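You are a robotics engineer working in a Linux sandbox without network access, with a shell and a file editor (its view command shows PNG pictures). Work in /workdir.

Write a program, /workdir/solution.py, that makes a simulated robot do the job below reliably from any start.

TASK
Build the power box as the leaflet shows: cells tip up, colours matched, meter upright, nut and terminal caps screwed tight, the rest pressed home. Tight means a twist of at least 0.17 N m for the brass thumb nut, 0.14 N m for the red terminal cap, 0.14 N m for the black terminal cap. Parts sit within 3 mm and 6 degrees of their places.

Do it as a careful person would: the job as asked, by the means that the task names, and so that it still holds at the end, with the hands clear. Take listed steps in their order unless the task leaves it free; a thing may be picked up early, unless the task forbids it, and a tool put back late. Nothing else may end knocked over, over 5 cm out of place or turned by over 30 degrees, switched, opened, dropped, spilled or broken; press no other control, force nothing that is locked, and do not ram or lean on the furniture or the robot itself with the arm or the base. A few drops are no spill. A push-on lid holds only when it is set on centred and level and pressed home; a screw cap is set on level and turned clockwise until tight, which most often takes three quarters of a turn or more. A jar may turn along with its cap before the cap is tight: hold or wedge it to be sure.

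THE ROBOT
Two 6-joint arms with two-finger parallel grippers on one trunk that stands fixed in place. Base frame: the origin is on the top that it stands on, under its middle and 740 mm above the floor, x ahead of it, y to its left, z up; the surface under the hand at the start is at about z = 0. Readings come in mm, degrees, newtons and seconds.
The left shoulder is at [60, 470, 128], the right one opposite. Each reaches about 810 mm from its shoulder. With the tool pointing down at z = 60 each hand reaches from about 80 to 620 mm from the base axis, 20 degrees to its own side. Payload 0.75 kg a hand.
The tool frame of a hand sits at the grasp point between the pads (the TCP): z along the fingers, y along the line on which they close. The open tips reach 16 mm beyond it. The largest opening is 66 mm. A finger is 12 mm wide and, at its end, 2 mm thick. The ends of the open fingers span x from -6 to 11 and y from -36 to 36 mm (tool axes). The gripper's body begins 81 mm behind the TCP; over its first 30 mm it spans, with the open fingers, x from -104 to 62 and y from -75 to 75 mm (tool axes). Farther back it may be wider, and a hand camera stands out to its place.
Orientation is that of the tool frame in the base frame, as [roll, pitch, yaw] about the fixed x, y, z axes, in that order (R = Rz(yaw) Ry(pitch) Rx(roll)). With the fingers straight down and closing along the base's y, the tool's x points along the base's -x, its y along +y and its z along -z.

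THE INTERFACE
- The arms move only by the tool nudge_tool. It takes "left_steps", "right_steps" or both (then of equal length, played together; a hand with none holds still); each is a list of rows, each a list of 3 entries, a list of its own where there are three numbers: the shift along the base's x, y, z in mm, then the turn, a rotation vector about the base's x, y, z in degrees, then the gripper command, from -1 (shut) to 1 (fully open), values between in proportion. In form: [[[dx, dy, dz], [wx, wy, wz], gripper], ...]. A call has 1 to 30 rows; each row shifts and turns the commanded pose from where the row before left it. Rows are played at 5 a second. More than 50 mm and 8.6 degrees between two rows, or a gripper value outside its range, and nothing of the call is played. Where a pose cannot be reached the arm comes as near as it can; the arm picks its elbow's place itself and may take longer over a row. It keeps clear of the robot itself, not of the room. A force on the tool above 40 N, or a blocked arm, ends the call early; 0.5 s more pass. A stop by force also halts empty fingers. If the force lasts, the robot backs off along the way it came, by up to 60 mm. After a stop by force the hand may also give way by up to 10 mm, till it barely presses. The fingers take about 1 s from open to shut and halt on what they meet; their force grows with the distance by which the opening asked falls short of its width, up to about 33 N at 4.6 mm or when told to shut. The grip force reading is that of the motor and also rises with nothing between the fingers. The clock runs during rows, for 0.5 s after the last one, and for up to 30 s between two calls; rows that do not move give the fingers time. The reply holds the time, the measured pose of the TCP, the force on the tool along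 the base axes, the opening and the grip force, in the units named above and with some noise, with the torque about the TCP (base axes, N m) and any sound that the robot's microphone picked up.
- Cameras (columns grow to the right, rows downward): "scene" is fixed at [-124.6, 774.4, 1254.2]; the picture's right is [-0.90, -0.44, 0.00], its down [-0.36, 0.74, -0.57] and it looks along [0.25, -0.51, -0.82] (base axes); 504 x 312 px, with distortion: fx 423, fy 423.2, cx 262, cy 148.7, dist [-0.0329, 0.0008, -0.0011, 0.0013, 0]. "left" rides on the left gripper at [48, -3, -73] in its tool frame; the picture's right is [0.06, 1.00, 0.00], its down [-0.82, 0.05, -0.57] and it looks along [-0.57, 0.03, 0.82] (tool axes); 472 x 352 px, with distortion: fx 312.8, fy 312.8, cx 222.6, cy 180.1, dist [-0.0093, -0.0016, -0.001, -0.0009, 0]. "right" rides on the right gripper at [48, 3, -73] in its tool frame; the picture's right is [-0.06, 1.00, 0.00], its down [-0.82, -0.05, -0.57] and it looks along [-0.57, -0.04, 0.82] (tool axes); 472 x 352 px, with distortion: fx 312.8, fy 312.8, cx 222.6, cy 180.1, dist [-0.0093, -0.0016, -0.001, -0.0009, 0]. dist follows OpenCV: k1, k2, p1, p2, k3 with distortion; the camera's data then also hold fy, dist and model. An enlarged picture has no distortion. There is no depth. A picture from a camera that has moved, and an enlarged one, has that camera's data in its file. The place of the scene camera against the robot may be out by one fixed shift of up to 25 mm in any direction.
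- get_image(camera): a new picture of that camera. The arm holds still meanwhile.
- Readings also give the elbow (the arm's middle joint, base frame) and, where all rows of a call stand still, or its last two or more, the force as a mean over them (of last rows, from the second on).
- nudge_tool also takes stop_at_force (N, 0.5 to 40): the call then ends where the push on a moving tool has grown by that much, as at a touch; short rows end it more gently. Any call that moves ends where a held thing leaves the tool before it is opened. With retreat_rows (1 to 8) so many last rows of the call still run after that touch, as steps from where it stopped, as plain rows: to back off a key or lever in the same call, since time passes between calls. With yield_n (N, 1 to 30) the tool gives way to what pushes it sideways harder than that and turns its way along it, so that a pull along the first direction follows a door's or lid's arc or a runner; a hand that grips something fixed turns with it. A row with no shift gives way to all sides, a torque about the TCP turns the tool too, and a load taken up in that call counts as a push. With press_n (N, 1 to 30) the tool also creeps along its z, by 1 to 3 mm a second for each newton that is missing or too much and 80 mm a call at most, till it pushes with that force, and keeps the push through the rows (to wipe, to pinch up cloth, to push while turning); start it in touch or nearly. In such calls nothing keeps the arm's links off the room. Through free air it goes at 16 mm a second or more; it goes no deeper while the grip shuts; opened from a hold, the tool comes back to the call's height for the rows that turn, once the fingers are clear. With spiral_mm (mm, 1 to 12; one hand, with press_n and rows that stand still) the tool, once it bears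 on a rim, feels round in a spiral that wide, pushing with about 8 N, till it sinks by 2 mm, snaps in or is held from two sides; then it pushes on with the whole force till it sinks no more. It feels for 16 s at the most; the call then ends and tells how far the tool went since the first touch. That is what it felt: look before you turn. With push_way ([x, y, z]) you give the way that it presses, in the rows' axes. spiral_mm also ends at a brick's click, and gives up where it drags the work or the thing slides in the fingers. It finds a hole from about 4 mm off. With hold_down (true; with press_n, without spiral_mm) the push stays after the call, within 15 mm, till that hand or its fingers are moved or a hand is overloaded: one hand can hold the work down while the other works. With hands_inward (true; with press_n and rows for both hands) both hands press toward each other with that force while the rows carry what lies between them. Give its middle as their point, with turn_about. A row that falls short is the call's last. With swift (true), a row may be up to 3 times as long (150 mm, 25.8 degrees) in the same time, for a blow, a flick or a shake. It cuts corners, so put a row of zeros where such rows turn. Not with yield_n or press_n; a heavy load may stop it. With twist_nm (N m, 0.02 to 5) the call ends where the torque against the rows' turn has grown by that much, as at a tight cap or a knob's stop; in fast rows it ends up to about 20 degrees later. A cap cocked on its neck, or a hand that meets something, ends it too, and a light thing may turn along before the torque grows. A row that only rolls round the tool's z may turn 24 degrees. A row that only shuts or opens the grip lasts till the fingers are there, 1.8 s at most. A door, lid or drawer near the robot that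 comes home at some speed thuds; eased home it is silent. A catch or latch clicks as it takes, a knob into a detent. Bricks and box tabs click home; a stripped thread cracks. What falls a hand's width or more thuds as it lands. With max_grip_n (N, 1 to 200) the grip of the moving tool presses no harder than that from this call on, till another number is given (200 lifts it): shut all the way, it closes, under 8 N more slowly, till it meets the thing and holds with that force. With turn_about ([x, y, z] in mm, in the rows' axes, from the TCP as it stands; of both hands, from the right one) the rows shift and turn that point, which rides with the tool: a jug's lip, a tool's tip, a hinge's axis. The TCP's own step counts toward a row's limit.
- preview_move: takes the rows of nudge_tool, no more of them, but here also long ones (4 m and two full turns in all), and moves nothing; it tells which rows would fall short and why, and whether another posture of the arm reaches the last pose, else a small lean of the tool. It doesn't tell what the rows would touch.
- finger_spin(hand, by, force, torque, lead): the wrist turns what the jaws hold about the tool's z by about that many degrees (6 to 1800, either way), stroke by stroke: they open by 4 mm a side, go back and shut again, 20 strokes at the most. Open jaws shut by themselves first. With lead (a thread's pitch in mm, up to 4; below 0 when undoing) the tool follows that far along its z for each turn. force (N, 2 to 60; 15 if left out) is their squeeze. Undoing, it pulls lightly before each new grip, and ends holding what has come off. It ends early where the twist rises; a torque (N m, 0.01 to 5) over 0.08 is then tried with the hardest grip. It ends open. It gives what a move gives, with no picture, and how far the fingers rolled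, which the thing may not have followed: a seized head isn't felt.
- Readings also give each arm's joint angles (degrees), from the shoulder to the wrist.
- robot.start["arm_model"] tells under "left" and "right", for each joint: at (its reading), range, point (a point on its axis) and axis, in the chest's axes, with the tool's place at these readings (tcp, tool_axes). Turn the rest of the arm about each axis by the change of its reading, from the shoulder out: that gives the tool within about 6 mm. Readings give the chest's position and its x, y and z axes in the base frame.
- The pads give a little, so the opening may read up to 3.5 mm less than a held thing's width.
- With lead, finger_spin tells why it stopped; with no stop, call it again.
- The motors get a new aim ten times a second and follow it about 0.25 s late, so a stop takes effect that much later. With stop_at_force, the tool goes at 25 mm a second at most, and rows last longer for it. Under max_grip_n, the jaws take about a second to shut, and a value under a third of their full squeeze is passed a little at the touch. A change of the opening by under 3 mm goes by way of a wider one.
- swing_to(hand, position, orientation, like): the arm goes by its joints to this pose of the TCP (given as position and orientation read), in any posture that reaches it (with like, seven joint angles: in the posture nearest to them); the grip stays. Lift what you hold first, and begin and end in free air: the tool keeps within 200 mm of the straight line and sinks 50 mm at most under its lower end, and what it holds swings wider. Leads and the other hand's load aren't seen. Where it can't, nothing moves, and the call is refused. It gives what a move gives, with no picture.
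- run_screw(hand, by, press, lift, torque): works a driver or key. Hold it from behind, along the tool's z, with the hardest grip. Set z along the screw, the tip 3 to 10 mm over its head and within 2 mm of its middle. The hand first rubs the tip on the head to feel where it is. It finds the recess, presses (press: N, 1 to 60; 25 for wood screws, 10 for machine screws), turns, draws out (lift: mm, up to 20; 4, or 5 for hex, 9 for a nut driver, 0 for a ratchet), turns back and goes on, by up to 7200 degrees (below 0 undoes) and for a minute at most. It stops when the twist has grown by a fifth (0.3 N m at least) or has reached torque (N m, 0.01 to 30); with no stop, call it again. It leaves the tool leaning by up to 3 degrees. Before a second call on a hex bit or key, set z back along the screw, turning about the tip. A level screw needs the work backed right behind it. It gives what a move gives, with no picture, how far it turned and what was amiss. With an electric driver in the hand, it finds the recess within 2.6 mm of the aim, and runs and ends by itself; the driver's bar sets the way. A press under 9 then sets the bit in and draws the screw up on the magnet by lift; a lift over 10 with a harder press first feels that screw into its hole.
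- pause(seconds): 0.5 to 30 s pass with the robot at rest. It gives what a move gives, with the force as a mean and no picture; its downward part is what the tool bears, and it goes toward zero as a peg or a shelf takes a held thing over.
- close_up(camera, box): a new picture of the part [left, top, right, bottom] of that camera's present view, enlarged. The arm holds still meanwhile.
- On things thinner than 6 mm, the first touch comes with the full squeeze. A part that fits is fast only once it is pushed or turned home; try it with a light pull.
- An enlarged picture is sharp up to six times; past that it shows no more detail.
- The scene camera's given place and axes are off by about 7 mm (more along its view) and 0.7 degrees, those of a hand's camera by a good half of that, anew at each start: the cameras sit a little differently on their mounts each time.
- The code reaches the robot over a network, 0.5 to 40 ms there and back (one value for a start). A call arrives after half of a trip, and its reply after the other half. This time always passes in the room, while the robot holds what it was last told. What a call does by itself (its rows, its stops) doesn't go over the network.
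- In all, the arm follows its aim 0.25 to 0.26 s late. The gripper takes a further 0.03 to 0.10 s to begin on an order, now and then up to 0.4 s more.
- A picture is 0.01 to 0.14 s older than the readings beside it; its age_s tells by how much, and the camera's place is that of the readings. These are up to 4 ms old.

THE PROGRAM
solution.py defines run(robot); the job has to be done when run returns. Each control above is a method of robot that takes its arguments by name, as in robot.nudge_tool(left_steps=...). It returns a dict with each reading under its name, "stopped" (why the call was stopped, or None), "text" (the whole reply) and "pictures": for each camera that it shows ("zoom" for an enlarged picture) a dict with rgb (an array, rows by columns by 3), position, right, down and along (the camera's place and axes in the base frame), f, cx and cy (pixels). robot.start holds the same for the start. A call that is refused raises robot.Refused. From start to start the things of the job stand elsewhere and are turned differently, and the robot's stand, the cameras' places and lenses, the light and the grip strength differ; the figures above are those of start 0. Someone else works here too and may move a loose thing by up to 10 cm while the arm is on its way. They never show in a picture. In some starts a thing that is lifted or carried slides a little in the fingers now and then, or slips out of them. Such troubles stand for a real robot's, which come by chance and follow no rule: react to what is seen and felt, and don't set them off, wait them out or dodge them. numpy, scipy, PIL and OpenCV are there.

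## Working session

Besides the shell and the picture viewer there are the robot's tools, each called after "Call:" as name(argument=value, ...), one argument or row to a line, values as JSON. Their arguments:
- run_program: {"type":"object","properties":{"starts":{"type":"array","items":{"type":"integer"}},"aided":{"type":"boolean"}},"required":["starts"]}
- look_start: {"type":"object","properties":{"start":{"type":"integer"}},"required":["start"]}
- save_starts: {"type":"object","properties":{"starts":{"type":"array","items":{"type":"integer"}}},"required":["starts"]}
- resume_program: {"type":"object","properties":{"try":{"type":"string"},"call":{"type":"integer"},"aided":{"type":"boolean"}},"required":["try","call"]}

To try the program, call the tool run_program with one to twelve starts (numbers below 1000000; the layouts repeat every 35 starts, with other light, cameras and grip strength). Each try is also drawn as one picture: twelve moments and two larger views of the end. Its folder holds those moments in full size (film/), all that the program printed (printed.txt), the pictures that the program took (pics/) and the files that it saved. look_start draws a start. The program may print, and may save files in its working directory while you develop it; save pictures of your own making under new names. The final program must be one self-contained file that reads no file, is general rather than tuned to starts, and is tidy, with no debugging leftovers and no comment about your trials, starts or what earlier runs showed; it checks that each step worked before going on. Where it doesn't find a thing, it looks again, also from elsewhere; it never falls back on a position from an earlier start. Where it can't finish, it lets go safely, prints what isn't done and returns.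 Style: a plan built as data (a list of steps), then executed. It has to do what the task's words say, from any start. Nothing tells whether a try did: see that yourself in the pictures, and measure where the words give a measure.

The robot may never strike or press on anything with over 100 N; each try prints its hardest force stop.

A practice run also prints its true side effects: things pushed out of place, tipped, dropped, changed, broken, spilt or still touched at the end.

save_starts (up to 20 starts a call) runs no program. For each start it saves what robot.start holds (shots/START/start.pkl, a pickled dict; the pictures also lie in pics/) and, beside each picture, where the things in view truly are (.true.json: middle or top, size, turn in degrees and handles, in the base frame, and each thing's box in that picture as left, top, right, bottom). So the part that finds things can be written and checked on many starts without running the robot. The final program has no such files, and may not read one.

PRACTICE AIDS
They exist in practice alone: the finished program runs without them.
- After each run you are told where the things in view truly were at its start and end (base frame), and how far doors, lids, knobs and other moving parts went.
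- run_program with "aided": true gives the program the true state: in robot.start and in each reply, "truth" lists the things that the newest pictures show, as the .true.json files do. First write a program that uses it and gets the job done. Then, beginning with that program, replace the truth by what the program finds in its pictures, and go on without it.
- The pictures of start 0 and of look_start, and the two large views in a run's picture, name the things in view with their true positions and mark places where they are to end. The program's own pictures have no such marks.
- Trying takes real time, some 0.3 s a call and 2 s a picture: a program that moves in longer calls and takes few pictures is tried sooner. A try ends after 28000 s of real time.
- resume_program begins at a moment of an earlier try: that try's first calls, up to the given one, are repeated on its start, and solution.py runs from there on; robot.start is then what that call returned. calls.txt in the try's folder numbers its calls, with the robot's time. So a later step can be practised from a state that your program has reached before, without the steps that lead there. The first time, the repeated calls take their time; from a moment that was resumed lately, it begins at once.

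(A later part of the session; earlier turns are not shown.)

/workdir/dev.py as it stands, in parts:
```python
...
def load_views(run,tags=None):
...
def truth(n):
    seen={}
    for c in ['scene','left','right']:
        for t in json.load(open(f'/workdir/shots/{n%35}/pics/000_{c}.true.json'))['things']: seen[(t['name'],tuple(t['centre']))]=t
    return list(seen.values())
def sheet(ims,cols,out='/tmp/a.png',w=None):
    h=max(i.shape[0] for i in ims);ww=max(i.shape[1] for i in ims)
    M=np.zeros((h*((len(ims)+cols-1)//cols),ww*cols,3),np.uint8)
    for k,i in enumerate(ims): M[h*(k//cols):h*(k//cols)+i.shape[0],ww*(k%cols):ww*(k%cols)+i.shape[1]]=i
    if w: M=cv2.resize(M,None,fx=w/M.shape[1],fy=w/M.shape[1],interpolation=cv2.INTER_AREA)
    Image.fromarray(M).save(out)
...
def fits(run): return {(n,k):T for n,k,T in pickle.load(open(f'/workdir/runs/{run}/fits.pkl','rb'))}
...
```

```bash
cd /workdir && cat src/f_calib.py src/g_kinds.py src/h_bench.py src/i_route.py
```

```text
# ---------------------------------------------------------------- calibration of the arms from their own pictures

ERROR_SIZES = np.array([1.2, 0.8, 1.0, 4.0, 2.0, 4.0, 0.7, 0.6, 0.8, 0.15, 0.15, 0.15, 4.0, 4.0, 4.0, 0.5, 0.5, 0.5])


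def whitener(information, floor):
    """The matrix that turns a miss of a pose into standard deviations, with at least the floor's uncertainty."""
    covariance = np.linalg.inv(information + 1e-6 * np.eye(6)) + np.linalg.inv(floor)
    return np.linalg.cholesky(np.linalg.inv(covariance)).T


def calibrate_mount(arm, views):
    """Finds where the camera sits from where it sees the fingers."""
    views = [view.placed(arm.given_mount, masked=False) for view in views]
    starts = [np.eye(4)] + [slid(view, Jaws, np.eye(4), 11)[0] for view in views[:3]]
    best = max((fit(views, Jaws, np.eye(4), spread(5, 0.5), reaches=(16, 10, 5, 3), start=T) for T in starts),
               key=lambda found: found.score)
    arm.errors[12:] = change_between(np.eye(4), inv(best.T), Jaws.middle)
    arm.mount_seen = arm.errors[12:].copy(), whitener(best.information, spread(0.1, 0.15))
    LOG("mount", arm.hand, best.score, arm.errors[12:])  #DBG
    return best.score > 0.35


def calibrate_joints(arms, sightings, base):
    """Adjusts the arms' errors till all sightings agree on one base that stands level; returns its pose."""
    def misses(x):
        errors = dict(zip(arms, x[:36].reshape(2, 18)))
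        T = pose(rz(x[38]), (x[36], x[37], 0))
        rows = [errors[arm] / ERROR_SIZES for arm in arms] + [(x[36:] - first[36:]) / 100]
        rows += [arm.mount_seen[1] @ (errors[arm][12:] - arm.mount_seen[0]) for arm in arms]
        for arm, q, seen, white in sightings:
            camera = arm.tool_at(q, errors[arm]) @ arm.mount(errors[arm])
            miss = white @ change_between(seen, inv(camera) @ T, BASE.middle)
            rows.append(miss / (1 + miss @ miss / 25) ** 0.25)
        return np.concatenate(rows)

    first = np.concatenate([*(arm.errors for arm in arms), base[:2, 3], [heading(base[:, 0])]])
    result = least_squares(misses, first, max_nfev=12, xtol=1e-4)
    for arm, errors in zip(arms, result.x[:36].reshape(2, 18)):
        arm.errors = errors
    DBG["calib"] = norm(result.fun[51:].reshape(-1, 6))  #DBG
    return pose(rz(result.x[38]), (*result.x[36:38], 0))


def sight_base(arm, view, base, rough):
    """The base's pose in the camera's frame with its certainty, or None."""
    arm.adopt(view)
    starts = [slid(view, BASE, about(rz(turn), base[:3, 3]) @ base, 60 if rough else 8)
              for turn in ((-10, -5, 0, 5, 10) if rough else (0,))]
    start = max(starts, key=lambda found: found[1])[0]
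    found = fit([view], BASE, start, spread(20, 4), reaches=(14, 10, 7, 5, 3) if rough else (7, 4, 3))
    LOG("sight", arm.hand, view.number, found.score, found.count)  #DBG
    if found.score < 0.42 or found.count < 150:
        return None
    frame = np.kron(np.eye(2), view.camera[:3, :3])
    return arm, view.q, inv(view.camera) @ found.T, whitener(frame.T @ found.information @ frame, spread(0.5, 0.1))


# ---------------------------------------------------------------- how the parts can be held and laid down

Grip = namedtuple("Grip", "axis width point cost")
Grasps = namedtuple("Grasps", "poses widths costs")

UPRIGHT, OVERTURNED, ON_FACE, ON_BACK, ON_LEFT, ON_RIGHT = np.eye(3), ry(180), ry(90), ry(-90), rx(90), rx(-90)


class Kind:
    """A sort of part. It looks the same after a turn by period; stands are the ways it may be laid down."""

    def __init__(self, name, shape, period=360, grips=(), stands=(UPRIGHT,), falls=()):
        self.name, self.shape, self.period, self.grips, self.stands = name, shape, period, grips, stands
        self.round = shape.prisms[0].round
        self.rests = [UPRIGHT, *falls]

    def resting(self, R, x, y, floor=0.0):
        """The pose with the part's middle over a place and its lowest point on the floor."""
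        middle = R @ self.shape.middle
        return pose(R, (x - middle[0], y - middle[1], floor - (self.shape.corners @ R[2]).min()))

    def grasps(self):
        """Tool poses in the part's frame, in families whose members differ by the part's symmetry."""
        poses, widths, costs = [], [], []
        for grip in self.grips:
            first = -EZ if abs(grip.axis[2]) < 0.5 else EX
            turns = range(0, self.period, 15) if self.round else (0,)
            sides = (1,) if self.round or (self.period < 360 and abs(grip.axis[2]) < 0.5) else (1, -1)
            for turn, side, lean, (bite, extra) in itertools.product(turns, sides, (-4, 4, *range(0, 360, 9)),
                                                                     ((5, 0), (2, 3), (-0.5, 7))):
                y, z = grip.axis * side, rot(grip.axis * lean) @ first
                poses.append(pose(rz(turn)) @ pose(np.column_stack([np.cross(y, z), y, z]), grip.point - z * (TIP - bite)))
                widths.append(grip.width)
                costs.append(grip.cost + extra)
        spins = np.array([pose(rz(a)) for a in range(0, 360, self.period)])
        return Grasps(spins @ np.array(poses)[:, None], np.array(widths), np.array(costs))


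def across(axis, width, *heights, cost=0.0):
    """Grips on the part's axis at some heights, the best first."""
    return [Grip(axis, width, EZ * z, cost + rank) for rank, z in enumerate(heights)]


ROUND = 15
TUMBLES = (ON_FACE, OVERTURNED)
KINDS = {kind.name: kind for kind in (
    Kind("base", BASE),
    Kind("hood", HOOD, 360, across(EX, 12, 127)),
    Kind("cell", CELL, ROUND, across(EY, 18, 51, 56, 60), falls=TUMBLES),
    Kind("plate", PLATE, 180, across(EY, 60, 6.5), falls=(OVERTURNED,)),
    Kind("nut", NUT, ROUND, across(EY, 25, 10.5), falls=TUMBLES),
    *[Kind(f"{name} fuse", fuse_shape(colour), 180, across(EX, 9, 23, 27) + across(EY, 29, 23, 27, cost=1),
           falls=(*TUMBLES, ON_LEFT)) for name, (_, colour) in FUSE_PLACES.items()],
    Kind("relay", RELAY, 90, across(EY, 25, 24, 29), falls=TUMBLES),
    Kind("charger", CHARGER, 180,
         [Grip(EX, 16, np.array([0, y, 42]), abs(y) / 10) for y in (0, -14, 14)]
         + [Grip(EZ, 55, np.array([0, y, 27.5]), abs(y) / 10) for y in (0, -14, 14)],
         stands=(ON_FACE, ON_LEFT), falls=(*TUMBLES, ON_LEFT)),
    Kind("knob", KNOB, ROUND, across(EY, 22, 10.5), falls=TUMBLES),
    Kind("outlet", gauge_shape(BLUE), 180, across(EY, 36, 22), falls=TUMBLES),
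    Kind("meter", gauge_shape(WHITE), 360, across(EY, 36, 22), falls=TUMBLES),
    Kind("red cap", cap_shape(RED), ROUND, across(EY, 24.5, 10), falls=TUMBLES),
    Kind("black cap", cap_shape(BLACK), ROUND, across(EY, 24.5, 10), falls=TUMBLES))}


class Thing:
    """One part. Once it is built in, its pose is relative to what carries it."""

    def __init__(self, kind, T):
        self.kind, self.shape, self.own, self.carrier = kind, kind.shape, T, None

    @property
    def T(self):
        return self.own if self.carrier is None else self.carrier.T @ self.own

    @T.setter
    def T(self, T):
        if self.carrier is None:
            self.own = T
        else:
            self.carrier.T = T @ inv(self.own)

    @property
    def middle(self):
        return apply(self.T, self.shape.middle)


# ---------------------------------------------------------------- what stands on the table, and moving among it

ROBOT_BODY = np.concatenate([
    Shape(disc(0, 0, 104, 0, 30), disc(0, 0, 80, 30, 70), disc(-10, 0, 60, 70, 250), disc(-40, 0, 70, 250, 500)).cloud[::3],
    *[Shape(disc(x, y, 200, 0, 20), disc(x, y, 130, 20, 150)).cloud[::2] for x, y, _ in SHOULDER.values()]])
PARKED = np.array([0.0, -8.0, 85.0, 0.0, 95.0, 0.0])


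class Bench:
    def __init__(self, arms):
        self.arms, self.things = arms, []
        self.clutter = np.zeros((0, 3))
        self.low, self.high = np.array([-120.0, -570.0]), np.array([700.0, 700.0])

    def named(self, name):
        return [thing for thing in self.things if thing.kind.name == name]

    def standing(self, *without):
        return [t for t in self.things if t not in without and all(t is not arm.held for arm in self.arms)]

    def bodies(self, *without):
        return [(thing.shape, thing.T) for thing in self.standing(*without)]

    def cloud(self, *without):
        clouds = [apply(T, shape.cloud) for shape, T in self.bodies(*without)]
        return np.concatenate([ROBOT_BODY, self.clutter, *clouds]).astype(np.float32)

    def indoors(self, points):
        """How far points keep from the walls."""
        return np.minimum(points[..., :2] - self.low, self.high - points[..., :2]).min(-1)

    def room(self, cloud, tool, opening, load=None):
        """The least distance, up to 30 mm, between the gripper with its load (shape, hold) and the cloud."""
        lowest = lowest_point(tool, load)
        near = cloud[(cloud[:, 2] > lowest - 30) & (np.abs(cloud[:, 0] - tool[0, 3]) < 240)
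                     & (np.abs(cloud[:, 1] - tool[1, 3]) < 240)]
        local = apply(inv(tool), near)
        room = gripper_distance(local, opening).min(initial=30.0)
        if load:
            local = apply(inv(load[1]), local)
            room = load[0].distance(local[norm(local - load[0].middle) < load[0].radius + 30]).min(initial=room)
        return room

    def arm_room(self, cloud, arm, q):
        elbow, wrist, _ = links(arm.hand, q)
        tool, high = arm.tool_at(q), cloud[cloud[:, 2] > wrist[2] - 75]
        along = np.clip((high - wrist) @ unit(elbow - wrist), 0, FOREARM)
        forearm = norm(high - wrist - np.outer(along, unit(elbow - wrist))).min(initial=99.0) - 45
        walls = min(self.indoors(apply(tool, BODY_CORNERS)).min(), self.indoors(elbow) - 25)
        floor = lowest_point(tool, arm.load) + 5
        return min(self.room(cloud, tool, max(arm.opening, arm.grip), arm.load), forearm, walls, floor)

    def travel(self, arm, goal, rest=0, first=()):
        """Takes the arm to a joint position, over whatever stands in the way."""
        for other in self.arms:
            if other is not arm and not other.parked and goal is not PARKED:
                self.travel(other, PARKED)
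        cloud, start = self.cloud(), first[-1] if len(first) else arm.q
        ends = [(arm.tool_at(q), self.arm_room(cloud, arm, q)) for q in (arm.q, goal)]
        choices = []
        for level in (0, 70, 100, 130, 160, 190, 230, 290):
            stations = [*first, *raised(arm, start, level), *raised(arm, goal, level)[::-1], goal]
            aims = np.vstack([arm.q, arm.timetable(stations), goal])
            slack = np.inf
            for q in np.vstack([(aims[:-2] + aims[1:-1] + aims[2:]) / 3, (aims[:-2] + aims[1:-1]) / 2]):
                tool = arm.tool_at(q)
                need = min(18, *(room - 4 + 0.3 * norm(tool[:2, 3] - T[:2, 3]) for T, room in ends))
                slack = min(slack, self.arm_room(cloud, arm, q) - need)
                if slack < -14:
                    break
            choices.append((slack, stations))
            if slack >= 0:
                break
        slack, stations = max(choices, key=lambda choice: choice[0])
        LOG("  travel", arm.hand, goal, "level", level, "slack", slack)  #DBG
        if slack < -14:
            raise Failed(f"no free way for the {arm.hand} arm")
        arm.parked = False
        arm.follow(stations, rest=rest)
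        arm.parked = goal is PARKED

    def hover(self, arm, tool, least, *without):
        """The lowest pose, at least so far over a tool pose, that is well clear of everything."""
        cloud, way = self.cloud(*without), unit(EZ - tool[2, 1] * tool[:3, 1])
        poses = [shift(*(way * height)) @ tool for height in np.arange(least, least + 130, 10)]
        poses = poses[:1] + [T for T in poses[1:] if leeway(arm.joints_for(T)) > -4]
        return max(poses, key=lambda T: min(self.room(cloud, T, max(arm.opening * bool(arm.held), arm.grip), arm.load), 10))


def lowest_point(tool, load=None):
    points = [TIP_CORNERS, BODY_CORNERS] + ([apply(load[1], load[0].corners)] if load else [])
    return (np.concatenate(points) @ tool[2, :3]).min() + tool[2, 3]


def raised(arm, q, level):
    """Joint positions that lift the tool from q till its lowest point is at a level, leaning it if need be."""
    tool, stations = arm.tool_at(q), []
    height = level - lowest_point(tool, arm.load)
    outward = np.cross(unit((tool[:3, 3] - SHOULDER[arm.hand]) * [1, 1, 0]), EZ)
    leans = np.array([about(rot(outward * lean), tool[:3, 3]) @ tool for lean in range(0, 60, 3)])
    for up in np.linspace(0, height, int(height / 45) + 2)[1:] if height > 3 else ():
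        options = arm.joints_for(shift(z=up) @ leans)
        stations += list(options[(leeway(options) > -4) & (np.abs(options - q).max(1) < 90)][:1])
    return stations


# ---------------------------------------------------------------- choosing hands, grasps and places to change grip

Leg = namedtuple("Leg", "arm pick width target release last")

LEG_COST = 25.0


class Stop:
    """A pose of a part, with the cost of each grasp of it for each arm."""

    def __init__(self, bench, thing, T, lean_cost, opening):
        self.bench, self.thing, self.T, self.opening = bench, thing, T, opening
        self.grasps, self.checked = thing.kind.grasps, set()
        up = self.grasps.poses[..., :3, :].swapaxes(-1, -2) @ T[2, :3]
        height = up[..., 3] + T[2, 3]
        tips, body = (height + (up[..., :3] @ corners.T).min(-1) for corners in (TIP_CORNERS, BODY_CORNERS))
        tips -= np.abs(up[..., 1]) * (self.grasps.widths[:, None] + opening) / 2
        some = (np.abs(up[..., 1]) < 0.55) & (up[..., 2] < -0.42) & (tips > 0.3) & (body > 8)
        tools = T @ self.grasps.poses[some]
        lean = np.degrees(np.arccos(np.clip(-tools[:, 2, 2], -1, 1)))
        walls = bench.indoors(tools[:, None, :3, 3] + BODY_CORNERS @ tools[:, :3, :3].swapaxes(1, 2)).min(1)
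        self.costs = np.full((2, *some.shape), np.inf, np.float32)
        for costs, arm in zip(self.costs, bench.arms):
            q = arm.joints_for(tools)
            left = np.minimum(leeway(q), leeway(arm.joints_for(shift(z=45) @ tools)) + 2)
            cost = (lean_cost(lean) + 30 * tools[:, 2, 1] ** 2 + np.maximum(10 - left, 0) ** 2 / 25
                    + np.maximum(35 - q[:, 4], 0) / 5 + np.abs(q[:, 5]) / 60)
            costs[some] = np.where((left > 0) & (walls > 10), cost, np.inf)
        self.best = self.costs.min(-1)

    def check(self, family, cloud):
        """Adds the cost of tight room to a family of grasps; tells whether that was still to do."""
        if family in self.checked:
            return False
        self.checked.add(family)
        opening = min(self.grasps.widths[family] + self.opening, WIDEST)
        for spin in np.flatnonzero(np.isfinite(self.costs[:, family]).any(0)):
            room = self.bench.room(cloud, self.T @ self.grasps.poses[family, spin], opening)
            self.costs[:, family, spin] += 30 / (1 + room) if room > 0 else 30 - 25 * room if room > -3 else np.inf
        self.best[:, family] = self.costs[:, family].min(-1)
        return True

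    def grasp(self, hand, family):
        return self.grasps.poses[family, self.costs[hand, family].argmin()]


def free_places(bench, thing):
    """Some well spread places on the table with room around them."""
    grid = np.stack(np.meshgrid(np.arange(100, 480, 15.0), np.arange(-400, 401, 15.0)), -1).reshape(-1, 2)
    room = cKDTree(bench.cloud(thing)[:, :2]).query(grid)[0] - norm(thing.shape.high[:2])
    wishes = [thing.middle[:2], (190, 0), *[(x, y * side) for side in (1, -1)
                                            for x, y in ((150, 90), (300, 130), (170, 220), (360, 330))]]
    best = {np.argmax(np.minimum(room, 65) - norm(grid - wish) / 4 - 1000 * (room < 15)) for wish in wishes}
    return [(grid[i], room[i]) for i in best if room[i] >= 15]


def next_leg(bench, thing, goal, square, shunned=()):
    """The first carry of the cheapest way to a goal pose; square asks for the tool to end along the part's axis."""
    kind, cloud = thing.kind, bench.cloud(thing)

    def plain(lean):
        return lean ** 2 / 300

    def fine(lean):
        return np.where(lean < 6, 10 * np.maximum(lean - 1.5, 0), np.inf) if square else lean ** 2 / 100

    def search(stops, most):
        stops = [start, end, *stops]
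        while True:
            table = np.array([stop.best for stop in stops]).reshape(len(stops), -1)
            carry = LEG_COST + np.tile(kind.grasps.costs, 2) + np.repeat([3.0 * arm.parked for arm in bench.arms],
                                                                        len(kind.grasps.costs))
            cost, routes = np.where(np.arange(len(stops)) == 0, 0.0, np.inf), [[] for _ in stops]
            for _ in range(most):
                lifted = cost[:, None] + table
                laid = lifted.min(0) + carry + table
                sources, ways = lifted.argmin(0), laid.argmin(1)
                routes = [routes[sources[way]] + [(sources[way], way, to)] if laid[to, way] < cost[to] else routes[to]
                          for to, way in enumerate(ways)]
                cost = np.minimum(cost, laid.min(1))
            route = [(stops[a], *divmod(way, len(kind.grasps.costs)), stops[b]) for a, way, b in routes[1]]
            if not any([stop.check(family, cloud) for a, _, family, b in route for stop in (a, b)]):
                return cost[1], route

    start, end = Stop(bench, thing, thing.T, plain, 10), Stop(bench, thing, goal, fine, 3)
    for arm, tool in shunned:
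        alike = np.einsum("...ij,ij", (thing.T @ kind.grasps.poses)[..., :3, :3], tool[:3, :3]) > 2.8
        start.costs[bench.arms.index(arm)] += 12 * alike
        start.best = start.costs.min(-1)
    cost, route = search([], 1)
    if cost > 2 * LEG_COST + 25:
        stops = []
        for (place, room), R in itertools.product(free_places(bench, thing), kind.stands):
            for yaw in range(0, kind.period if R is UPRIGHT else 360, 30):
                stops.append(Stop(bench, thing, kind.resting(rz(yaw) @ R, *place), lambda lean: plain(lean) + 60 / room, 12))
        cost, route = search(stops, 4)
    LOG("route", kind.name, "%.0f" % cost, [(HANDS[h], PS(a.T @ a.grasp(h, f)), PS(b.T @ b.grasp(h, f))) for a, h, f, b in route])  #DBG
    DBG["route"] = cost, route  #DBG
    if not route:
        raise Failed(f"no hand can take the {kind.name} to its place")
    _, hand, family, target = route[0]
    return Leg(bench.arms[hand], start.grasp(hand, family), kind.grasps.widths[family], target.T,
               target.grasp(hand, family), target is end)
```

```bash
cd /workdir && cat src/k_skills.py src/m_plan.py src/x_debug.py src/x_truth.py dev.py
```

```text
# ---------------------------------------------------------------- skills

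class Builder:
    def __init__(self, robot):
        self.robot = robot
        self.arms = [Arm(robot, hand) for hand in HANDS]
        self.bench = Bench(self.arms)

    def locate(self, arm, thing, reach):
        view = arm.look(thing.middle, 2 * thing.shape.radius + 2 * reach)
        others = self.bench.bodies(thing)
        start = slid(view, thing.shape, thing.T, reach, others)[0]
        found = fit([view], thing.shape, thing.T, spread((15, 15, 2), (0.6, 0.6, 10)), others, start=start, reaches=(12, 7, 4))
        LOG("  locate", thing.kind.name, "view", view.number, found.score, PS(found.T), "was", PS(thing.T))  #DBG
        if found.score < 0.2:
            raise Failed(f"the {thing.kind.name} is not where it was")
        DBG.setdefault("fits", []).append((view.number, thing.kind.name, found.T))  #DBG
        thing.T = found.T

    def pick(self, thing, leg):
        arm, bench = leg.arm, self.bench
        arm.grip = min(leg.width + 12, WIDEST)
        bench.travel(arm, arm.joints_for(bench.hover(arm, thing.T @ leg.pick, 40)), rest=1)
        self.locate(arm, thing, 14)
        goal = thing.T @ leg.pick
        arm.follow(arm.line(shift(z=arm.tool[2, 3] - goal[2, 3] - 8) @ goal))
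        arm.follow(arm.line(shift(z=1) @ goal), pace=0.3)
        arm.settle(goal, 0.9, 1.5, 1.2, (0, 0, 10))
        self.locate(arm, thing, 2)
        arm.open(0)
        LOG("  gripped", arm.opening, "of", leg.width)  #DBG
        if not -4.5 < arm.opening - leg.width < 2:
            arm.open(leg.width + 12)
            raise Failed(f"missed the {thing.kind.name}")
        arm.held, arm.hold = thing, inv(arm.tool) @ thing.T

    def gauge(self, arm):
        thing = arm.held
        view = arm.look(apply(arm.tool @ arm.hold, thing.shape.middle), 2 * thing.shape.radius + 6)
        guess = arm.tool @ arm.hold
        found = fit([view], thing.shape, guess, spread((1, 1, .5), (.5, .7, 2), arm.tool), self.bench.bodies(), reaches=(14, 8, 4))
        hold = inv(arm.tool) @ found.T
        LOG("  gauge view", view.number, found.score, found.count, change_between(arm.hold, hold, np.zeros(3)), PS(hold))  #DBG
        DBG.setdefault("fits", []).append((view.number, thing.kind.name, found.T))  #DBG
        arm.hold = hold

    def sight(self, arm, carrier, point):
        view = arm.look()
        others = self.bench.bodies(carrier) + ([(arm.held.shape, arm.tool @ arm.hold)] if arm.held else [])
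        found = fit([view], carrier.shape, carrier.T, spread((3, 3, 1), (0.3, 0.3, 1.5)), others, reaches=(10, 5, 3))
        LOG("  sight view", view.number, found.score, found.count, change_between(carrier.T, found.T, point), PS(found.T))  #DBG
        DBG.setdefault("fits", []).append((view.number, carrier.kind.name, found.T))  #DBG
        if found.score > 0.3:
            carrier.T = found.T

    def put(self, thing, leg):
        arm, bench = leg.arm, self.bench
        bench.travel(arm, arm.joints_for(bench.hover(arm, leg.target @ inv(arm.hold), 25)), 1, arm.line(shift(z=25) @ arm.tool))
        self.gauge(arm)
        goal, point = leg.target @ inv(arm.hold), apply(arm.hold, thing.shape.middle)
        arm.follow(arm.line(shift(z=5) @ goal), pace=0.3)
        arm.settle(goal, 5, 2, 0.6, point, sinking=True)
        self.sink(arm, arm.tool[2, 3] - goal[2, 3] + 2)
        thing.T = arm.tool @ arm.hold
        LOG("  put", PS(thing.T), PS(leg.target))  #DBG
        arm.open(min(leg.width + 12, WIDEST))
        arm.held = None
        arm.follow(arm.line(shift(z=40) @ arm.tool), pace=0.4)

    def sink(self, arm, distance):
        rate = arm.miss(arm.q, arm.tool, np.zeros(3))[1][2, 1]
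        way = np.eye(6)[1] * (LAG[1] * np.sign(distance) - distance / rate)
        count = int(abs(distance) / 5) + 2
        return arm.send([arm.q + way * (i + 1) / count for i in range(count)])

    def seat(self, thing, step, leg):
        arm, bench = leg.arm, self.bench
        carrier, place = bench.named(step.onto)[0], np.array(step.place)

        def tool(height):
            return carrier.T @ shift(*(place + EZ * height)) @ inv(arm.hold)

        def where():
            return inv(carrier.T @ shift(*place)) @ arm.tool @ arm.hold

        bench.travel(arm, arm.joints_for(bench.hover(arm, tool(step.depth), 25)), 1, arm.line(shift(z=25) @ arm.tool))
        self.gauge(arm)
        self.sight(arm, carrier, place)
        arm.follow(arm.line(tool(where()[2, 3] - 4)))
        arm.follow(arm.line(tool(step.depth + 4)), pace=0.3)
        self.sight(arm, carrier, place)
        point = arm.hold[:3, 3]
        for attempt in range(3):
            arm.settle(tool(step.depth), 0.6, 1, 1.2, point, sinking=True, tries=5)
            LOG("  over", PS(where()))
            self.sink(arm, where()[2, 3] - step.depth + 3)
            LOG("  sunk", PS(where()))
            arm.push(5, point)
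            LOG("  SUNK", attempt, step.depth - where()[2, 3], PS(where()))
            if step.depth - where()[2, 3] > 2.5:
                break
            TRUTH(arm, thing, carrier, place)
            arm.send([arm.q])
            arm.send(rest=10, press_n=8, spiral_mm=4, push_way=[0, 0, -1])
            LOG("  spiralled", PS(where()))
            arm.aim = arm.q.copy()
            if step.depth - where()[2, 3] > 2.5 or step.twist or attempt == 2:
                break
            arm.follow(arm.line(tool(step.depth + 6)), pace=0.3)
            self.gauge(arm)
            self.sight(arm, carrier, place)
        TRUTH(arm, thing, carrier, place)
        if step.twist:
            arm.push(4, point, tool(where()[2, 3] - 2))
            LOG("  SUNK more", PS(where()))
            arm.push(2, point)
            for _ in range(3):
                arm.call("finger_spin", hand=arm.hand, by=900, force=25, torque=step.twist * 1.5, lead=1.0)
                LOG("  spun", PS(where()))
                TRUTH(arm, thing, carrier, place)
                if arm.reply["stopped"]:
                    break
            arm.aim = arm.q.copy()
        else:
            for force in (3, 6, 10, 14, 18, 22):
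                if not arm.push(force, point, tool(max(0, where()[2, 3] - 7)) if where()[2, 3] > 3 else None):
                    break
                LOG("  pushed", force, PS(where()))
                if step.part == "cell" and where()[2, 3] < 3: break
                if force == 10: TRUTH(arm, thing, carrier, place)
            arm.send([arm.q])
        arm.open(leg.width + 4)
        arm.held = None
        thing.own, thing.carrier = shift(*place), carrier
        arm.follow(arm.line(shift(z=45) @ arm.tool), pace=0.3)
        self.sight(arm, carrier, place)
        TRUTH(arm, thing, carrier, place)

    def fetch(self, step):
        bench = self.bench
        goal = bench.named(step.onto)[0].T @ shift(*step.place)
        thing = min((t for t in bench.named(step.part) if t.carrier is None), key=lambda t: norm(t.middle - goal[:3, 3]))
        for _ in range(4):
            leg = next_leg(bench, thing, goal, bool(step.twist))
            self.pick(thing, leg)
            leg.arm.hold = leg.arm.hold @ leg.pick @ inv(leg.release)
            if leg.last:
                return self.seat(thing, step, leg)
            self.put(thing, leg)


# ---------------------------------------------------------------- the plan

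Step = namedtuple("Step", "part onto place depth twist")

PLAN = [
    *[Step("cell", "base", (x, y, 20), 17.5, None) for x, y in CELL_PLACES],
    Step("plate", "base", (-51, 0, 85), 21, None),
    Step("nut", "base", (-51, 0, 93), 13, 0.17),
    *[Step(f"{name} fuse", "base", (x, -27, 20), 12, None) for name, (x, _) in FUSE_PLACES.items()],
    *[Step("relay", "base", (x, 26, 21), 11, None) for x in (11, 44)],
    Step("charger", "base", (80, 0, 20), 12, None),
    Step("hood", "base", (0, 0, 12), 8, None),
    Step("knob", "hood", (36, 0, 104), 12, None),
    Step("outlet", "hood", (74, -28, 89), 15, None),
    Step("meter", "hood", (74, 28, 89), 15, None),
    Step("red cap", "hood", (-70, -30, 107), 12, 0.14),
    Step("black cap", "hood", (-70, 30, 107), 12, 0.14),
]


import time,pickle,re
np.set_printoptions(suppress=True,precision=2,linewidth=200)
DBG=dict(calls=0,t=0,views=0,quiet=False)
def LOG(*a):
    if DBG['quiet']: return
    with open('log.txt','a') as f: print('%4d %6.1f'%(DBG['calls'],DBG['t']),*[round(float(x),2) if isinstance(x,float) else x for x in a],file=f)
def TRACE(arm,control,arguments):
    DBG['calls']+=1;DBG['t']=arm.reply['t']
    extra=[l for l in arm.reply['text'].split('\n') if l.strip() and 'joints allow' not in l and not re.match(r'(t|left_[a-z_ ]+|right_[a-z_ ]+|chest \w+):',l)]
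    a={k:(len(v) if k.endswith('steps') else v) for k,v in arguments.items()}
    LOG('      >',control[:6],a,arm.tool[:3,3],'F',arm.force,'M',arm.reply[arm.hand+'_torque'],'w',arm.opening,arm.reply[arm.hand+'_grasp_force'],'STOP '+arm.reply['stopped'] if arm.reply['stopped'] else '',' / '.join(extra)[:400])
def KEEP(arm,view):
    DBG['calls']+=1;view.number=DBG['views'];DBG['views']+=1
    with open('views.pkl','ab') as f:
        pickle.dump(dict(png=cv2.imencode('.png',view.rgb)[1],f=view.f,cx=view.centre[0]+PIXEL_ORIGIN,cy=view.centre[1]+PIXEL_ORIGIN,right=view.read[:3,0],down=view.read[:3,1],along=view.read[:3,2],position=view.read[:3,3],q=view.q,opening=view.opening,hand=arm.hand,errors=arm.errors.copy(),given=arm.given_mount,call=DBG['calls'],tag=DBG.get('tag')),f)
def PS(T):
    return '[%.1f %.1f %.1f | %.1f %.1f %.1f]'%(*T[:3,3],*Rotation.from_matrix(T[:3,:3]).as_euler('xyz',degrees=True))
import warnings;warnings.filterwarnings('ignore','Gimbal')
NAMES={'power box base':'base','power box hood':'hood','battery cell':'cell','contact plate':'plate','brass thumb nut':'nut','finned charger':'charger','switch knob':'knob','charging outlet':'outlet','volt meter':'meter','red terminal cap':'red cap','black terminal cap':'black cap'}
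def thing_from_truth(t):
    k=KINDS.get(NAMES.get(t['name'],t['name']))
    if k is None: return None
    R=rz(t['yaw'])@ry(t['tilt']);return Thing(k,pose(R,np.array(t['centre'])-R@k.shape.middle-[0,0,.5*(k.shape.high[2]%2>.5)]))
def dev_leaflet():
    return np.array([(495+z*.4,y,z) for y in range(-230,260,14) for z in range(0,260,14)],float)
class Spy:
    """keeps the newest truth"""
    def __init__(s,robot): s.robot=robot;s.start=robot.start;s.Refused=robot.Refused;DBG['truth']=robot.start.get('truth',[]);DBG['all']={}
    def __getattr__(s,n):
        def f(**k):
            r=getattr(s.robot,n)(**k)
            if r.get('truth'):
                DBG['truth']=r['truth']
                for t in r['truth']: DBG['all'][t['name'],tuple(t['centre'])]=t
            return r
        return f
def TRUTH(arm,thing,carrier,place):
    arm.look();T=[(thing_from_truth(t),t) for t in DBG['truth']]
    c=[x for x in T if x[0] and x[0].kind is carrier.kind];m=[x for x in T if x[0] and x[0].kind is thing.kind]
    if c and m:
        d=[(apply(inv(c[0][0].T),x[0].middle)-place-thing.shape.middle,x[1]) for x in m];d=min(d,key=lambda x:norm(x[0]))
        LOG('  TRUTH',thing.kind.name,d[0],'yaw',d[1]['yaw'],'tilt',d[1]['tilt'],d[1]['foot_top_z'],'carrier',c[0][1]['centre'],c[0][1]['yaw'],{k:v for k,v in d[1].items() if k not in('name','centre','size','yaw','tilt','foot_top_z','box','handles')})
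    else: LOG('  TRUTH none')
def dev_start(robot):
    robot=Spy(robot);B=Builder(robot);A=B.arms
    base=thing_from_truth([t for t in robot.start['truth'] if t['name']=='power box base'][0]).T
    c=base[:3,3]+[0,0,20];V=[];F={a:[] for a in A}
    for a in A: a.follow([PARKED]);a.parked=True;F[a].append(a.look())
    for a in A[::-1]:
        C=[];az0=heading(c-SHOULDER[a.hand])
        for d,az,sl,ro in itertools.product((330,420,520),range(-75,76,25),(10,25,40,55),range(-90,91,45)):
            q=a.gaze(c,d,az0+az,sl,ro)
            if leeway(q)<3 or q[1]<-15 or abs(q[5])>110: continue
            T=a.tool_at(q);P=apply(T,np.r_[BODY_CORNERS,[[0,0,16]]])
            if T[2,2]>-.5 or (P[:,2]<np.where(P[:,0]>430,290,190)).any() or np.hypot(P[:,0],P[:,1]).min()<130: continue
            C.append(q)
        C=np.array(C);W=np.array([2,2,1,1,1,.6]);S=[a.q]
        for i in range(5): S.append(C[np.argmax(np.min([norm((C-q)*W) for q in S],0))])
        for k,q in enumerate(sorted(S[1:],key=lambda q:q[5])):
            a.grip=30 if k==1 else 66
            a.follow([q],rest=1);F[a].append(a.look())
            if k==1: a.open(66)
            V.append((a,a.look(c+[0,0,10],240)))
        for x,y,az in((210,190,0),(450,170,0),(450,450,25)): a.follow([a.gaze(np.array([x,y*a.side,0.]),470,180+az*a.side,0)]);a.look()
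        a.follow([PARKED])
        calibrate_mount(a,F[a])
    for rough in(True,False):
        base=calibrate_joints(A,[x for x in (sight_base(a,v,base,rough) for a,v in V) if x],base)
    LOG('calib',DBG['calib'],A[0].errors,A[1].errors)
    for t in robot.start['truth']: DBG['all'][t['name'],tuple(t['centre'])]=t
    T=[x for x in map(thing_from_truth,DBG['all'].values()) if x]
    B.bench.things=[t for i,t in enumerate(T) if not any(u.kind is t.kind and norm(u.middle-t.middle)<8 for u in T[:i])]
    fix=shift(*(base[:3,3]-B.bench.named('base')[0].T[:3,3]))
    for t in B.bench.things: t.T=fix@t.T
    B.bench.named('base')[0].T=base;B.bench.clutter=dev_leaflet()
    LOG([t for t in DBG['all'].values() if set(t)-{'name','centre','size','yaw','tilt','foot_top_z','box','handles'}][:3])
    LOG([t.kind.name for t in B.bench.things],{(t['name'],tuple(t['size'])) for t in DBG['all'].values()})
    return B
def CHECKPOINT(B):
    T=B.bench.things;ix=lambda t:None if t is None else T.index(t)
    d=dict(calls=DBG['calls'],things=[{**{k:v for k,v in vars(t).items() if k not in('shape',)},'kind':t.kind.name,'carrier':ix(t.carrier)} for t in T],
        arms=[{**{k:v for k,v in vars(a).items() if k not in('robot','lens','reply')},'held':ix(a.held)} for a in B.arms],bench={k:v for k,v in vars(B.bench).items() if isinstance(v,np.ndarray)})
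    with open('states.pkl','ab') as f: pickle.dump(d,f)
def dev_resume(robot,run,call):
    robot=Spy(robot);st=dict(robot.start)
    if 'left_position' not in st: st=robot.pause(seconds=.5)
    st['pictures']={h:robot.get_image(camera=h)['pictures'][h] for h in HANDS};robot.start=st
    B=Builder(robot)
    def each(n):
        try:
            f=open(f'/workdir/runs/{run}/{n}','rb')
            while True: yield pickle.load(f)
        except (EOFError,FileNotFoundError): return
    S=[d for d in each('states.pkl') if d['calls']<=call]
    if S:
        d=S[-1];T=B.bench.things=[Thing(KINDS[t['kind']],t['own']) for t in d['things']];get=lambda i:None if i is None else T[i]
        for t,s in zip(T,d['things']): vars(t).update(s,kind=t.kind,carrier=get(s['carrier']))
        for a,s in zip(B.arms,d['arms']): vars(a).update(s,held=get(s['held']));a.note(st)
        vars(B.bench).update(d['bench'])
    else:
        for v in each('views.pkl'):
            a=B.arms[HANDS.index(v['hand'])];a.errors=v['errors'];a.given_mount=v['given']
    return B
def TELL(arm,*names):
    arm.look();LOG('  TELL',[(t['name'][-6:],t['centre'],t['yaw'],t['tilt'],t['foot_top_z']) for t in DBG['truth'] if any(n in t['name'] for n in names)])
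import pickle,time,json,glob,os,sys
from PIL import Image
from plot import panel,grid
for f in ['head','x_debug']+sorted(os.path.basename(p)[:-3] for p in glob.glob('/workdir/src/[a-m]_*.py')):
    exec(compile(open(f'/workdir/src/{f}.py').read(),f'src/{f}.py','exec'))
DBG['quiet']=True
def load_views(run,tags=None):
    out=[];f=open(f'/workdir/runs/{run}/views.pkl','rb');n=-1
    while True:
        try: d=pickle.load(f)
        except EOFError: return out
        n+=1
        if tags and not (d['tag'] in tags if not callable(tags) else tags(d,n)): continue
        d['rgb']=cv2.imdecode(d['png'],1);v=View(d);v.number=n
        for k in('q','opening','hand','errors','given','call','tag'): setattr(v,k,d[k])
        v.arm=arm_of(v);v.arm.adopt(v);out.append(v)
def arm_of(v):
    a=Arm.__new__(Arm);a.hand=v.hand;a.errors=v.errors.copy();a.given_mount=v.given;a.q=v.q;a.opening=v.opening;a.side=1 if v.hand=='left' else -1;a.held=a.hold=None;a.grip=66;return a
def truth(n):
    seen={}
    for c in ['scene','left','right']:
        for t in json.load(open(f'/workdir/shots/{n%35}/pics/000_{c}.true.json'))['things']: seen[(t['name'],tuple(t['centre']))]=t
    return list(seen.values())
def sheet(ims,cols,out='/tmp/a.png',w=None):
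    h=max(i.shape[0] for i in ims);ww=max(i.shape[1] for i in ims)
    M=np.zeros((h*((len(ims)+cols-1)//cols),ww*cols,3),np.uint8)
    for k,i in enumerate(ims): M[h*(k//cols):h*(k//cols)+i.shape[0],ww*(k%cols):ww*(k%cols)+i.shape[1]]=i
    if w: M=cv2.resize(M,None,fx=w/M.shape[1],fy=w/M.shape[1],interpolation=cv2.INTER_AREA)
    Image.fromarray(M).save(out)
def draw(view,shape,T,img=None,k=1,others=(),text=None,gamma=.7):
    if img is None: img=cv2.resize((255*(view.rgb/255.)**gamma).astype(np.uint8),None,fx=k,fy=k)
    if text: cv2.putText(img,text,(3,14),0,.5,(255,255,0),1,cv2.LINE_AA)
    if shape is None: return img
    o=outline_of(view,shape,T,others,pitch=5)
    if len(o.points)==0: return img
    for p,s in zip((o.pixels(T)[0]+.5)*k-.5,o.signed):
        cv2.circle(img,(int(p[0]*16),int(p[1]*16)),10,(0,255,255) if s else (255,0,255),-1,cv2.LINE_AA,4)
    return img
S11=[0,1,2,3,4,7,10,14,20,27,29,30]
def bundle(build,par,free,obs,iters=8,reach=(8,6,4,4,3,3,3,3),sig=3.,priors=None):
    """obs: list of [views,T]"""
    par=dict(par);p0=dict(par);T0=[o[1].copy() for o in obs]
    for it in range(iters):
        rc=reach[min(it,len(reach)-1)]
        sh=build(**par);n=len(free);N=n+6*len(obs)
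        shs=[build(**{**par,k:par[k]+1e-4}) for k in free]
        H=np.zeros((N,N));g=np.zeros(N);sc=[]
        for i,ob in enumerate(obs):
            vs,T=ob
            for v in vs:
                o=outline_of(v,sh,T,pitch=5)
                if len(o.points)<5: continue
                eye=apply(inv(T),v.camera[:3,3]);sp=1.5 ** round(math.log(max(5/v.scale(apply(T,sh.middle)),0.7),1.5))
                allp=sh.edges(eye,sp)[1]
                from scipy.spatial import cKDTree
                idx=cKDTree(allp).query(o.points)[1]
                at,nrm,place,worth=o.seek(T,rc);w=max(.8,rc*.35)
                share=worth*np.exp(-.5*(place/w)**2);share*=(o.weight/(share.sum(1)+.25))[:,None]/w**2
                J=np.zeros((len(at),N))
                J[:,n+6*i:n+6*i+6]=edge_slopes(v,apply(T,o.points),nrm,apply(T,sh.middle))
                for j,s2 in enumerate(shs):
                    e=s2.edges(eye,sp)[1]
                    if len(e)==len(allp): J[:,j]=np.sum((v.project(apply(T,e[idx]))-at)*nrm,1)/1e-4
                J[np.abs(J)>500]=0
                H+=J.T@(J*share.sum(1)[:,None]);g+=J.T@np.sum(share*place,1)
                sc.append(o.weight@np.max(worth*np.exp(-.5*(place/1.3)**2),1)/o.weight.sum())
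            P=spread(30,10) if priors is None else priors
            s_=slice(n+6*i,n+6*i+6);H[s_,s_]+=P;g[s_]+=P@change_between(T,T0[i],sh.middle)
        for j,k in enumerate(free): H[j,j]+=1/sig**2;g[j]+=(p0[k]-par[k])/sig**2
        d=np.linalg.solve(H,g)
        for j,k in enumerate(free): par[k]+=d[j]
        for i,ob in enumerate(obs): ob[1]=moved(ob[1],sh.middle,d[n+6*i:n+6*i+6])
    sd=np.sqrt(np.diag(np.linalg.inv(H)))
    print('score %.2f'%np.mean(sc),' '.join(f'{k}={par[k]:.1f}' for j,k in enumerate(free)))
    return par
def defaults(f):
    import inspect
    return {k:v.default for k,v in inspect.signature(f).parameters.items()}
def fits(run): return {(n,k):T for n,k,T in pickle.load(open(f'/workdir/runs/{run}/fits.pkl','rb'))}
def show(run,numbers,cols=3,k=1,w=None,ret=False,overlay=True):
    F=fits(run) if os.path.exists(f'/workdir/runs/{run}/fits.pkl') else {};ims=[]
    for v in load_views(run,lambda d,n:n in numbers):
        im=draw(v,None,None,k=k,text=f'{run[4:]} #{v.number} {v.tag}')
        for (n,name),T in F.items():
            if n==v.number and overlay: draw(v,KINDS[name].shape,T,im,k=k)
        ims.append(im)
    if ret: return ims
    sheet(ims,cols,w=w)
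```

```bash
cd /workdir && cat > /tmp/t.py <<'E'
from dev import *
V=load_views('011_start2',['survey'])
print([(v.hand,v.f,v.size) for v in V])
sheet([v.rgb for v in V],3)
V=load_views('011_start2',['tile'])
print([(v.hand,v.f,v.size) for v in V][:2])
for t in truth(2): print(t['name'],t['centre'],t['size'],t['yaw'],t['tilt'],t['foot_top_z'])
E
./py /tmp/t.py
```

```text
[('left', 308.0, array([472, 351])), ('left', 308.0, array([472, 351])), ('left', 308.0, array([472, 351])), ('right', 308.0, array([472, 351])), ('right', 308.0, array([472, 351])), ('right', 308.0, array([472, 351]))]
[('left', 577.2, array([472, 351])), ('left', 575.4, array([472, 351]))]
power box base [342.0, -2.0, 53.0] [210.0, 122.0, 106.0] -90.0 0 [0.0, 106.0]
battery cell [234.0, 148.0, 33.0] [18.0, 18.0, 65.0] 113.0 0 [0.0, 65.0]
battery cell [450.0, 57.0, 33.0] [18.0, 18.0, 65.0] -102.0 0 [0.0, 65.0]
battery cell [230.0, -91.0, 33.0] [18.0, 18.0, 65.0] 64.0 0 [0.0, 65.0]
battery cell [246.0, 46.0, 33.0] [18.0, 18.0, 65.0] 166.0 0 [0.0, 65.0]
battery cell [247.0, 97.0, 33.0] [18.0, 18.0, 65.0] 65.0 0 [0.0, 65.0]
contact plate [260.0, -195.0, 14.0] [80.0, 60.0, 8.0] -90.0 0 [10.0, 18.0]
brass thumb nut [116.0, -40.0, 8.0] [25.0, 25.0, 15.0] 170.0 0 [0.0, 15.0]
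red fuse [375.0, 129.0, 5.0] [9.0, 29.0, 33.0] 95.0 90 [0.0, 9.0]
blue fuse [484.0, 13.0, 17.0] [9.0, 29.0, 33.0] -4.0 0 [0.0, 33.0]
yellow fuse [249.0, -24.0, 17.0] [9.0, 29.0, 33.0] -13.0 0 [0.0, 33.0]
relay [182.0, -93.0, 18.0] [25.0, 25.0, 36.0] -40.0 0 [0.0, 36.0]
relay [145.0, 94.0, 18.0] [25.0, 25.0, 36.0] -165.0 0 [0.0, 36.0]
finned charger [407.0, 223.0, 33.0] [16.0, 66.0, 55.0] -120.0 6 [4.0, 62.0]
power box hood [370.0, -237.0, 68.0] [200.0, 110.0, 136.0] -85.0 0 [0.0, 136.0]
volt meter [232.0, -336.0, 13.0] [36.0, 36.0, 26.0] 4.0 0 [0.0, 26.0]
```

View /tmp/a.png

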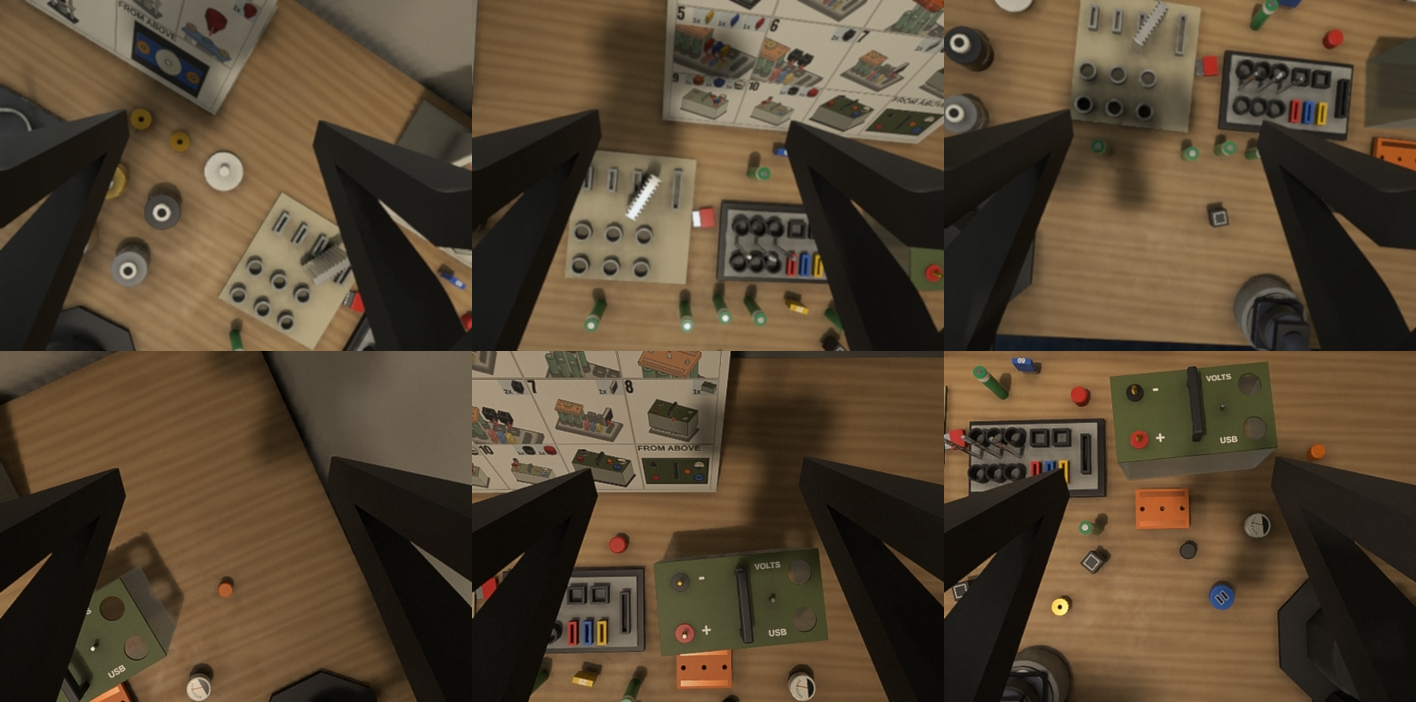

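```bash
cd /workdir && cat > /tmp/t.py <<'E'
from dev import *
for s in range(35):
    T=truth(s)
    P=np.array([t['centre'] for t in T if t['name'] in ('battery cell','contact plate','brass thumb nut','red fuse','blue fuse','yellow fuse','relay','finned charger','power box hood','volt meter','charging outlet','switch knob','red terminal cap','black terminal cap')])
    b=[t for t in T if t['name']=='power box base'][0];n=[t['centre'][:2] for t in T if 'nut' in t['name']]
    print(s,len(P),'x',P[:,0].min(),P[:,0].max(),'y',P[:,1].min(),P[:,1].max(),'base',b['centre'][:2],b['yaw'],'nut',n,[(t['name'].split()[-1],t['tilt'],t['foot_top_z'][0]) for t in T if (t['tilt'] or t['foot_top_z'][0]) and 'plate' not in t['name']])
print({t['name'] for s in range(35) for t in truth(s)})
E
./py /tmp/t.py | sed 's/\.0//g; s/, /,/g'
```

```text
0 15 x 97 491 y -414 402 base [360,-29] -89 nut [[458,11]] [('cell',0,5),('charger',90,0)]
1 15 x 100 591 y -340 391 base [352,8] -94 nut [[241,-70]] [('fuse',90,0),('charger',90,0)]
2 15 x 116 484 y -336 223 base [342,-2] -90 nut [[116,-40]] [('fuse',90,0),('charger',6,4)]
3 15 x 48 490 y -263 397 base [347,4] 87 nut [[189,-2]] [('relay',6,4),('charger',90,0)]
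4 15 x 160 495 y -410 395 base [343,-24] -89 nut [[167,-322]] [('cell',0,5),('cell',90,-4),('cell',0,5),('fuse',0,5),('charger',90,0)]
5 15 x 51 416 y -326 334 base [273,-79] -85 nut [] [('cell',90,-4),('cell',0,5),('charger',90,0)]
6 15 x 61 493 y -348 404 base [345,-10] -90 nut [[187,-107]] [('cell',0,5),('cell',0,5),('fuse',90,0),('charger',90,0)]
7 15 x 102 540 y -643 189 base [410,-190] -107 nut [[361,-643]] [('cell',0,5),('charger',90,0)]
8 15 x 136 539 y -187 461 base [345,42] -90 nut [[145,45]] [('cell',90,-4),('cell',0,5),('charger',88,0)]
9 15 x 155 495 y -355 415 base [345,40] -90 nut [[296,-265]] [('relay',0,5),('charger',90,0)]
10 15 x 92 551 y -346 381 base [239,-71] -179 nut [[356,-184]] [('cell',0,5),('charger',90,0)]
11 15 x 51 429 y -272 414 base [364,-1] -93 nut [[141,-114]] [('cell',0,5),('cell',0,5),('charger',90,0)]
12 15 x 102 508 y -313 412 base [345,-10] -90 nut [[165,-147]] [('cell',90,-4),('cell',90,-3),('fuse',0,5),('charger',90,0)]
13 15 x 45 489 y -283 399 base [404,-24] -104 nut [[249,-283]] [('cell',0,5),('fuse',90,5),('charger',90,0)]
14 15 x 70 506 y -310 363 base [347,-127] -178 nut [[93,-123]] [('cell',0,5),('fuse',0,5),('charger',90,0)]
15 15 x 131 567 y -406 460 base [334,25] 87 nut [[267,-151]] [('charger',93,0)]
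16 15 x 147 519 y -479 365 base [345,-16] 84 nut [[269,-479]] [('fuse',0,5),('charger',90,0)]
17 15 x 62 552 y -338 402 base [348,-18] -89 nut [[62,-180]] [('cell',90,-4),('charger',90,0)]
18 15 x 105 565 y -336 412 base [340,-18] -91 nut [[178,-174]] [('cell',90,-4),('cell',0,5),('charger',90,0)]
19 15 x 111 574 y -351 386 base [332,-1] -87 nut [[319,-245]] [('cell',0,5),('charger',90,0)]
20 15 x 121 503 y -302 408 base [266,21] -38 nut [[457,-111]] [('cell',90,-4),('cell',90,-2),('cell',90,-4),('fuse',0,5),('relay',90,0),('charger',0,5)]
21 15 x 85 570 y -314 393 base [371,20] -96 nut [[455,-138]] [('cell',0,5),('relay',90,0),('charger',90,0)]
22 15 x 61 572 y -439 419 base [382,-15] -91 nut [[297,-439]] [('charger',90,0)]
23 15 x 97 535 y -423 407 base [327,-23] -173 nut [[410,-195]] [('cell',0,5),('cell',0,5),('cell',0,5),('charger',90,0)]
24 15 x 129 500 y -311 457 base [340,33] -95 nut [[215,-229]] [('cell',0,5),('fuse',0,5),('charger',90,0)]
25 15 x 118 486 y -256 440 base [355,35] -89 nut [[428,-106]] [('fuse',0,5),('charger',90,0)]
26 15 x 104 553 y -263 389 base [342,-34] -158 nut [[204,-193]] [('cell',90,-2),('relay',90,0),('charger',90,0)]
27 15 x 102 544 y -376 386 base [225,-20] 78 nut [[289,-376]] [('charger',90,0)]
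28 15 x 18 417 y -342 459 base [295,40] -90 nut [[18,-137]] [('fuse',0,5),('charger',93,0)]
29 15 x 112 509 y -406 306 base [217,-83] -23 nut [[295,-406]] [('cell',0,5),('fuse',95,0),('charger',10,-2)]
30 15 x 109 492 y -516 289 base [353,-130] -164 nut [[135,-259]] [('cell',0,5),('fuse',0,5),('charger',90,0)]
31 15 x 74 460 y -301 389 base [327,77] -93 nut [[90,44]] [('cell',90,-4),('cell',0,5),('charger',90,0)]
32 15 x 77 528 y -247 447 base [345,40] -90 nut [[282,-247]] [('cell',0,5),('cell',0,5),('charger',90,0)]
33 15 x 111 523 y -355 370 base [325,9] -92 nut [[315,-355]] [('charger',90,0)]
34 15 x 101 496 y -335 428 base [295,40] -90 nut [[191,-190]] [('fuse',0,5),('relay',0,5),('charger',90,0)]
{'yellow fuse','blue fuse','contact plate','power box base','volt meter','charging outlet','battery cell','finned charger','switch knob','power box hood','red fuse','brass thumb nut','relay'}
```

```bash
cd /workdir && cat > /tmp/t.py <<'E'
from dev import *
for s in [0,1,3,4,5,6,8,9,10,11]:
    F=fits(f'014_start{s}')
    print(s,{k:[n for n,kk in F if kk==k] for k in ('charger','meter','outlet','knob','red cap','black cap','nut','plate') if any(kk==k for n,kk in F)})
E
./py /tmp/t.py; ls runs | tr '\n' ' '
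```

```text
0 {'meter': [43, 44, 45], 'outlet': [30, 31, 32, 36]}
1 {'nut': [73, 74, 75], 'plate': [63, 64, 65]}
3 {'nut': [71, 72, 73], 'plate': [61, 62, 63]}
4 {'charger': [28, 29, 30]}
5 {'meter': [37, 38, 39]}
6 {'meter': [38, 39, 40]}
8 {}
9 {'nut': [70, 71, 72, 73, 74, 75], 'plate': [61, 62, 63]}
10 {'charger': [28, 29]}
11 {}
002_start1 004_start1 005_start1 006_start1 006_start17 006_start2 007_start1 008_start1 009_start0 009_start10 009_start15 009_start17 009_start29 009_start8 010_start1 010_start8 011_start0 011_start1 011_start10 011_start14 011_start2 011_start20 011_start27 011_start29 011_start3 011_start30 011_start4 011_start7 012_start1 012_start9 013_start1 013_start9 014_start0 014_start1 014_start10 014_start11 014_start3 014_start4 014_start5 014_start6 014_start8 014_start9 015_start3 016_start3 017_start3 018_start5 
```

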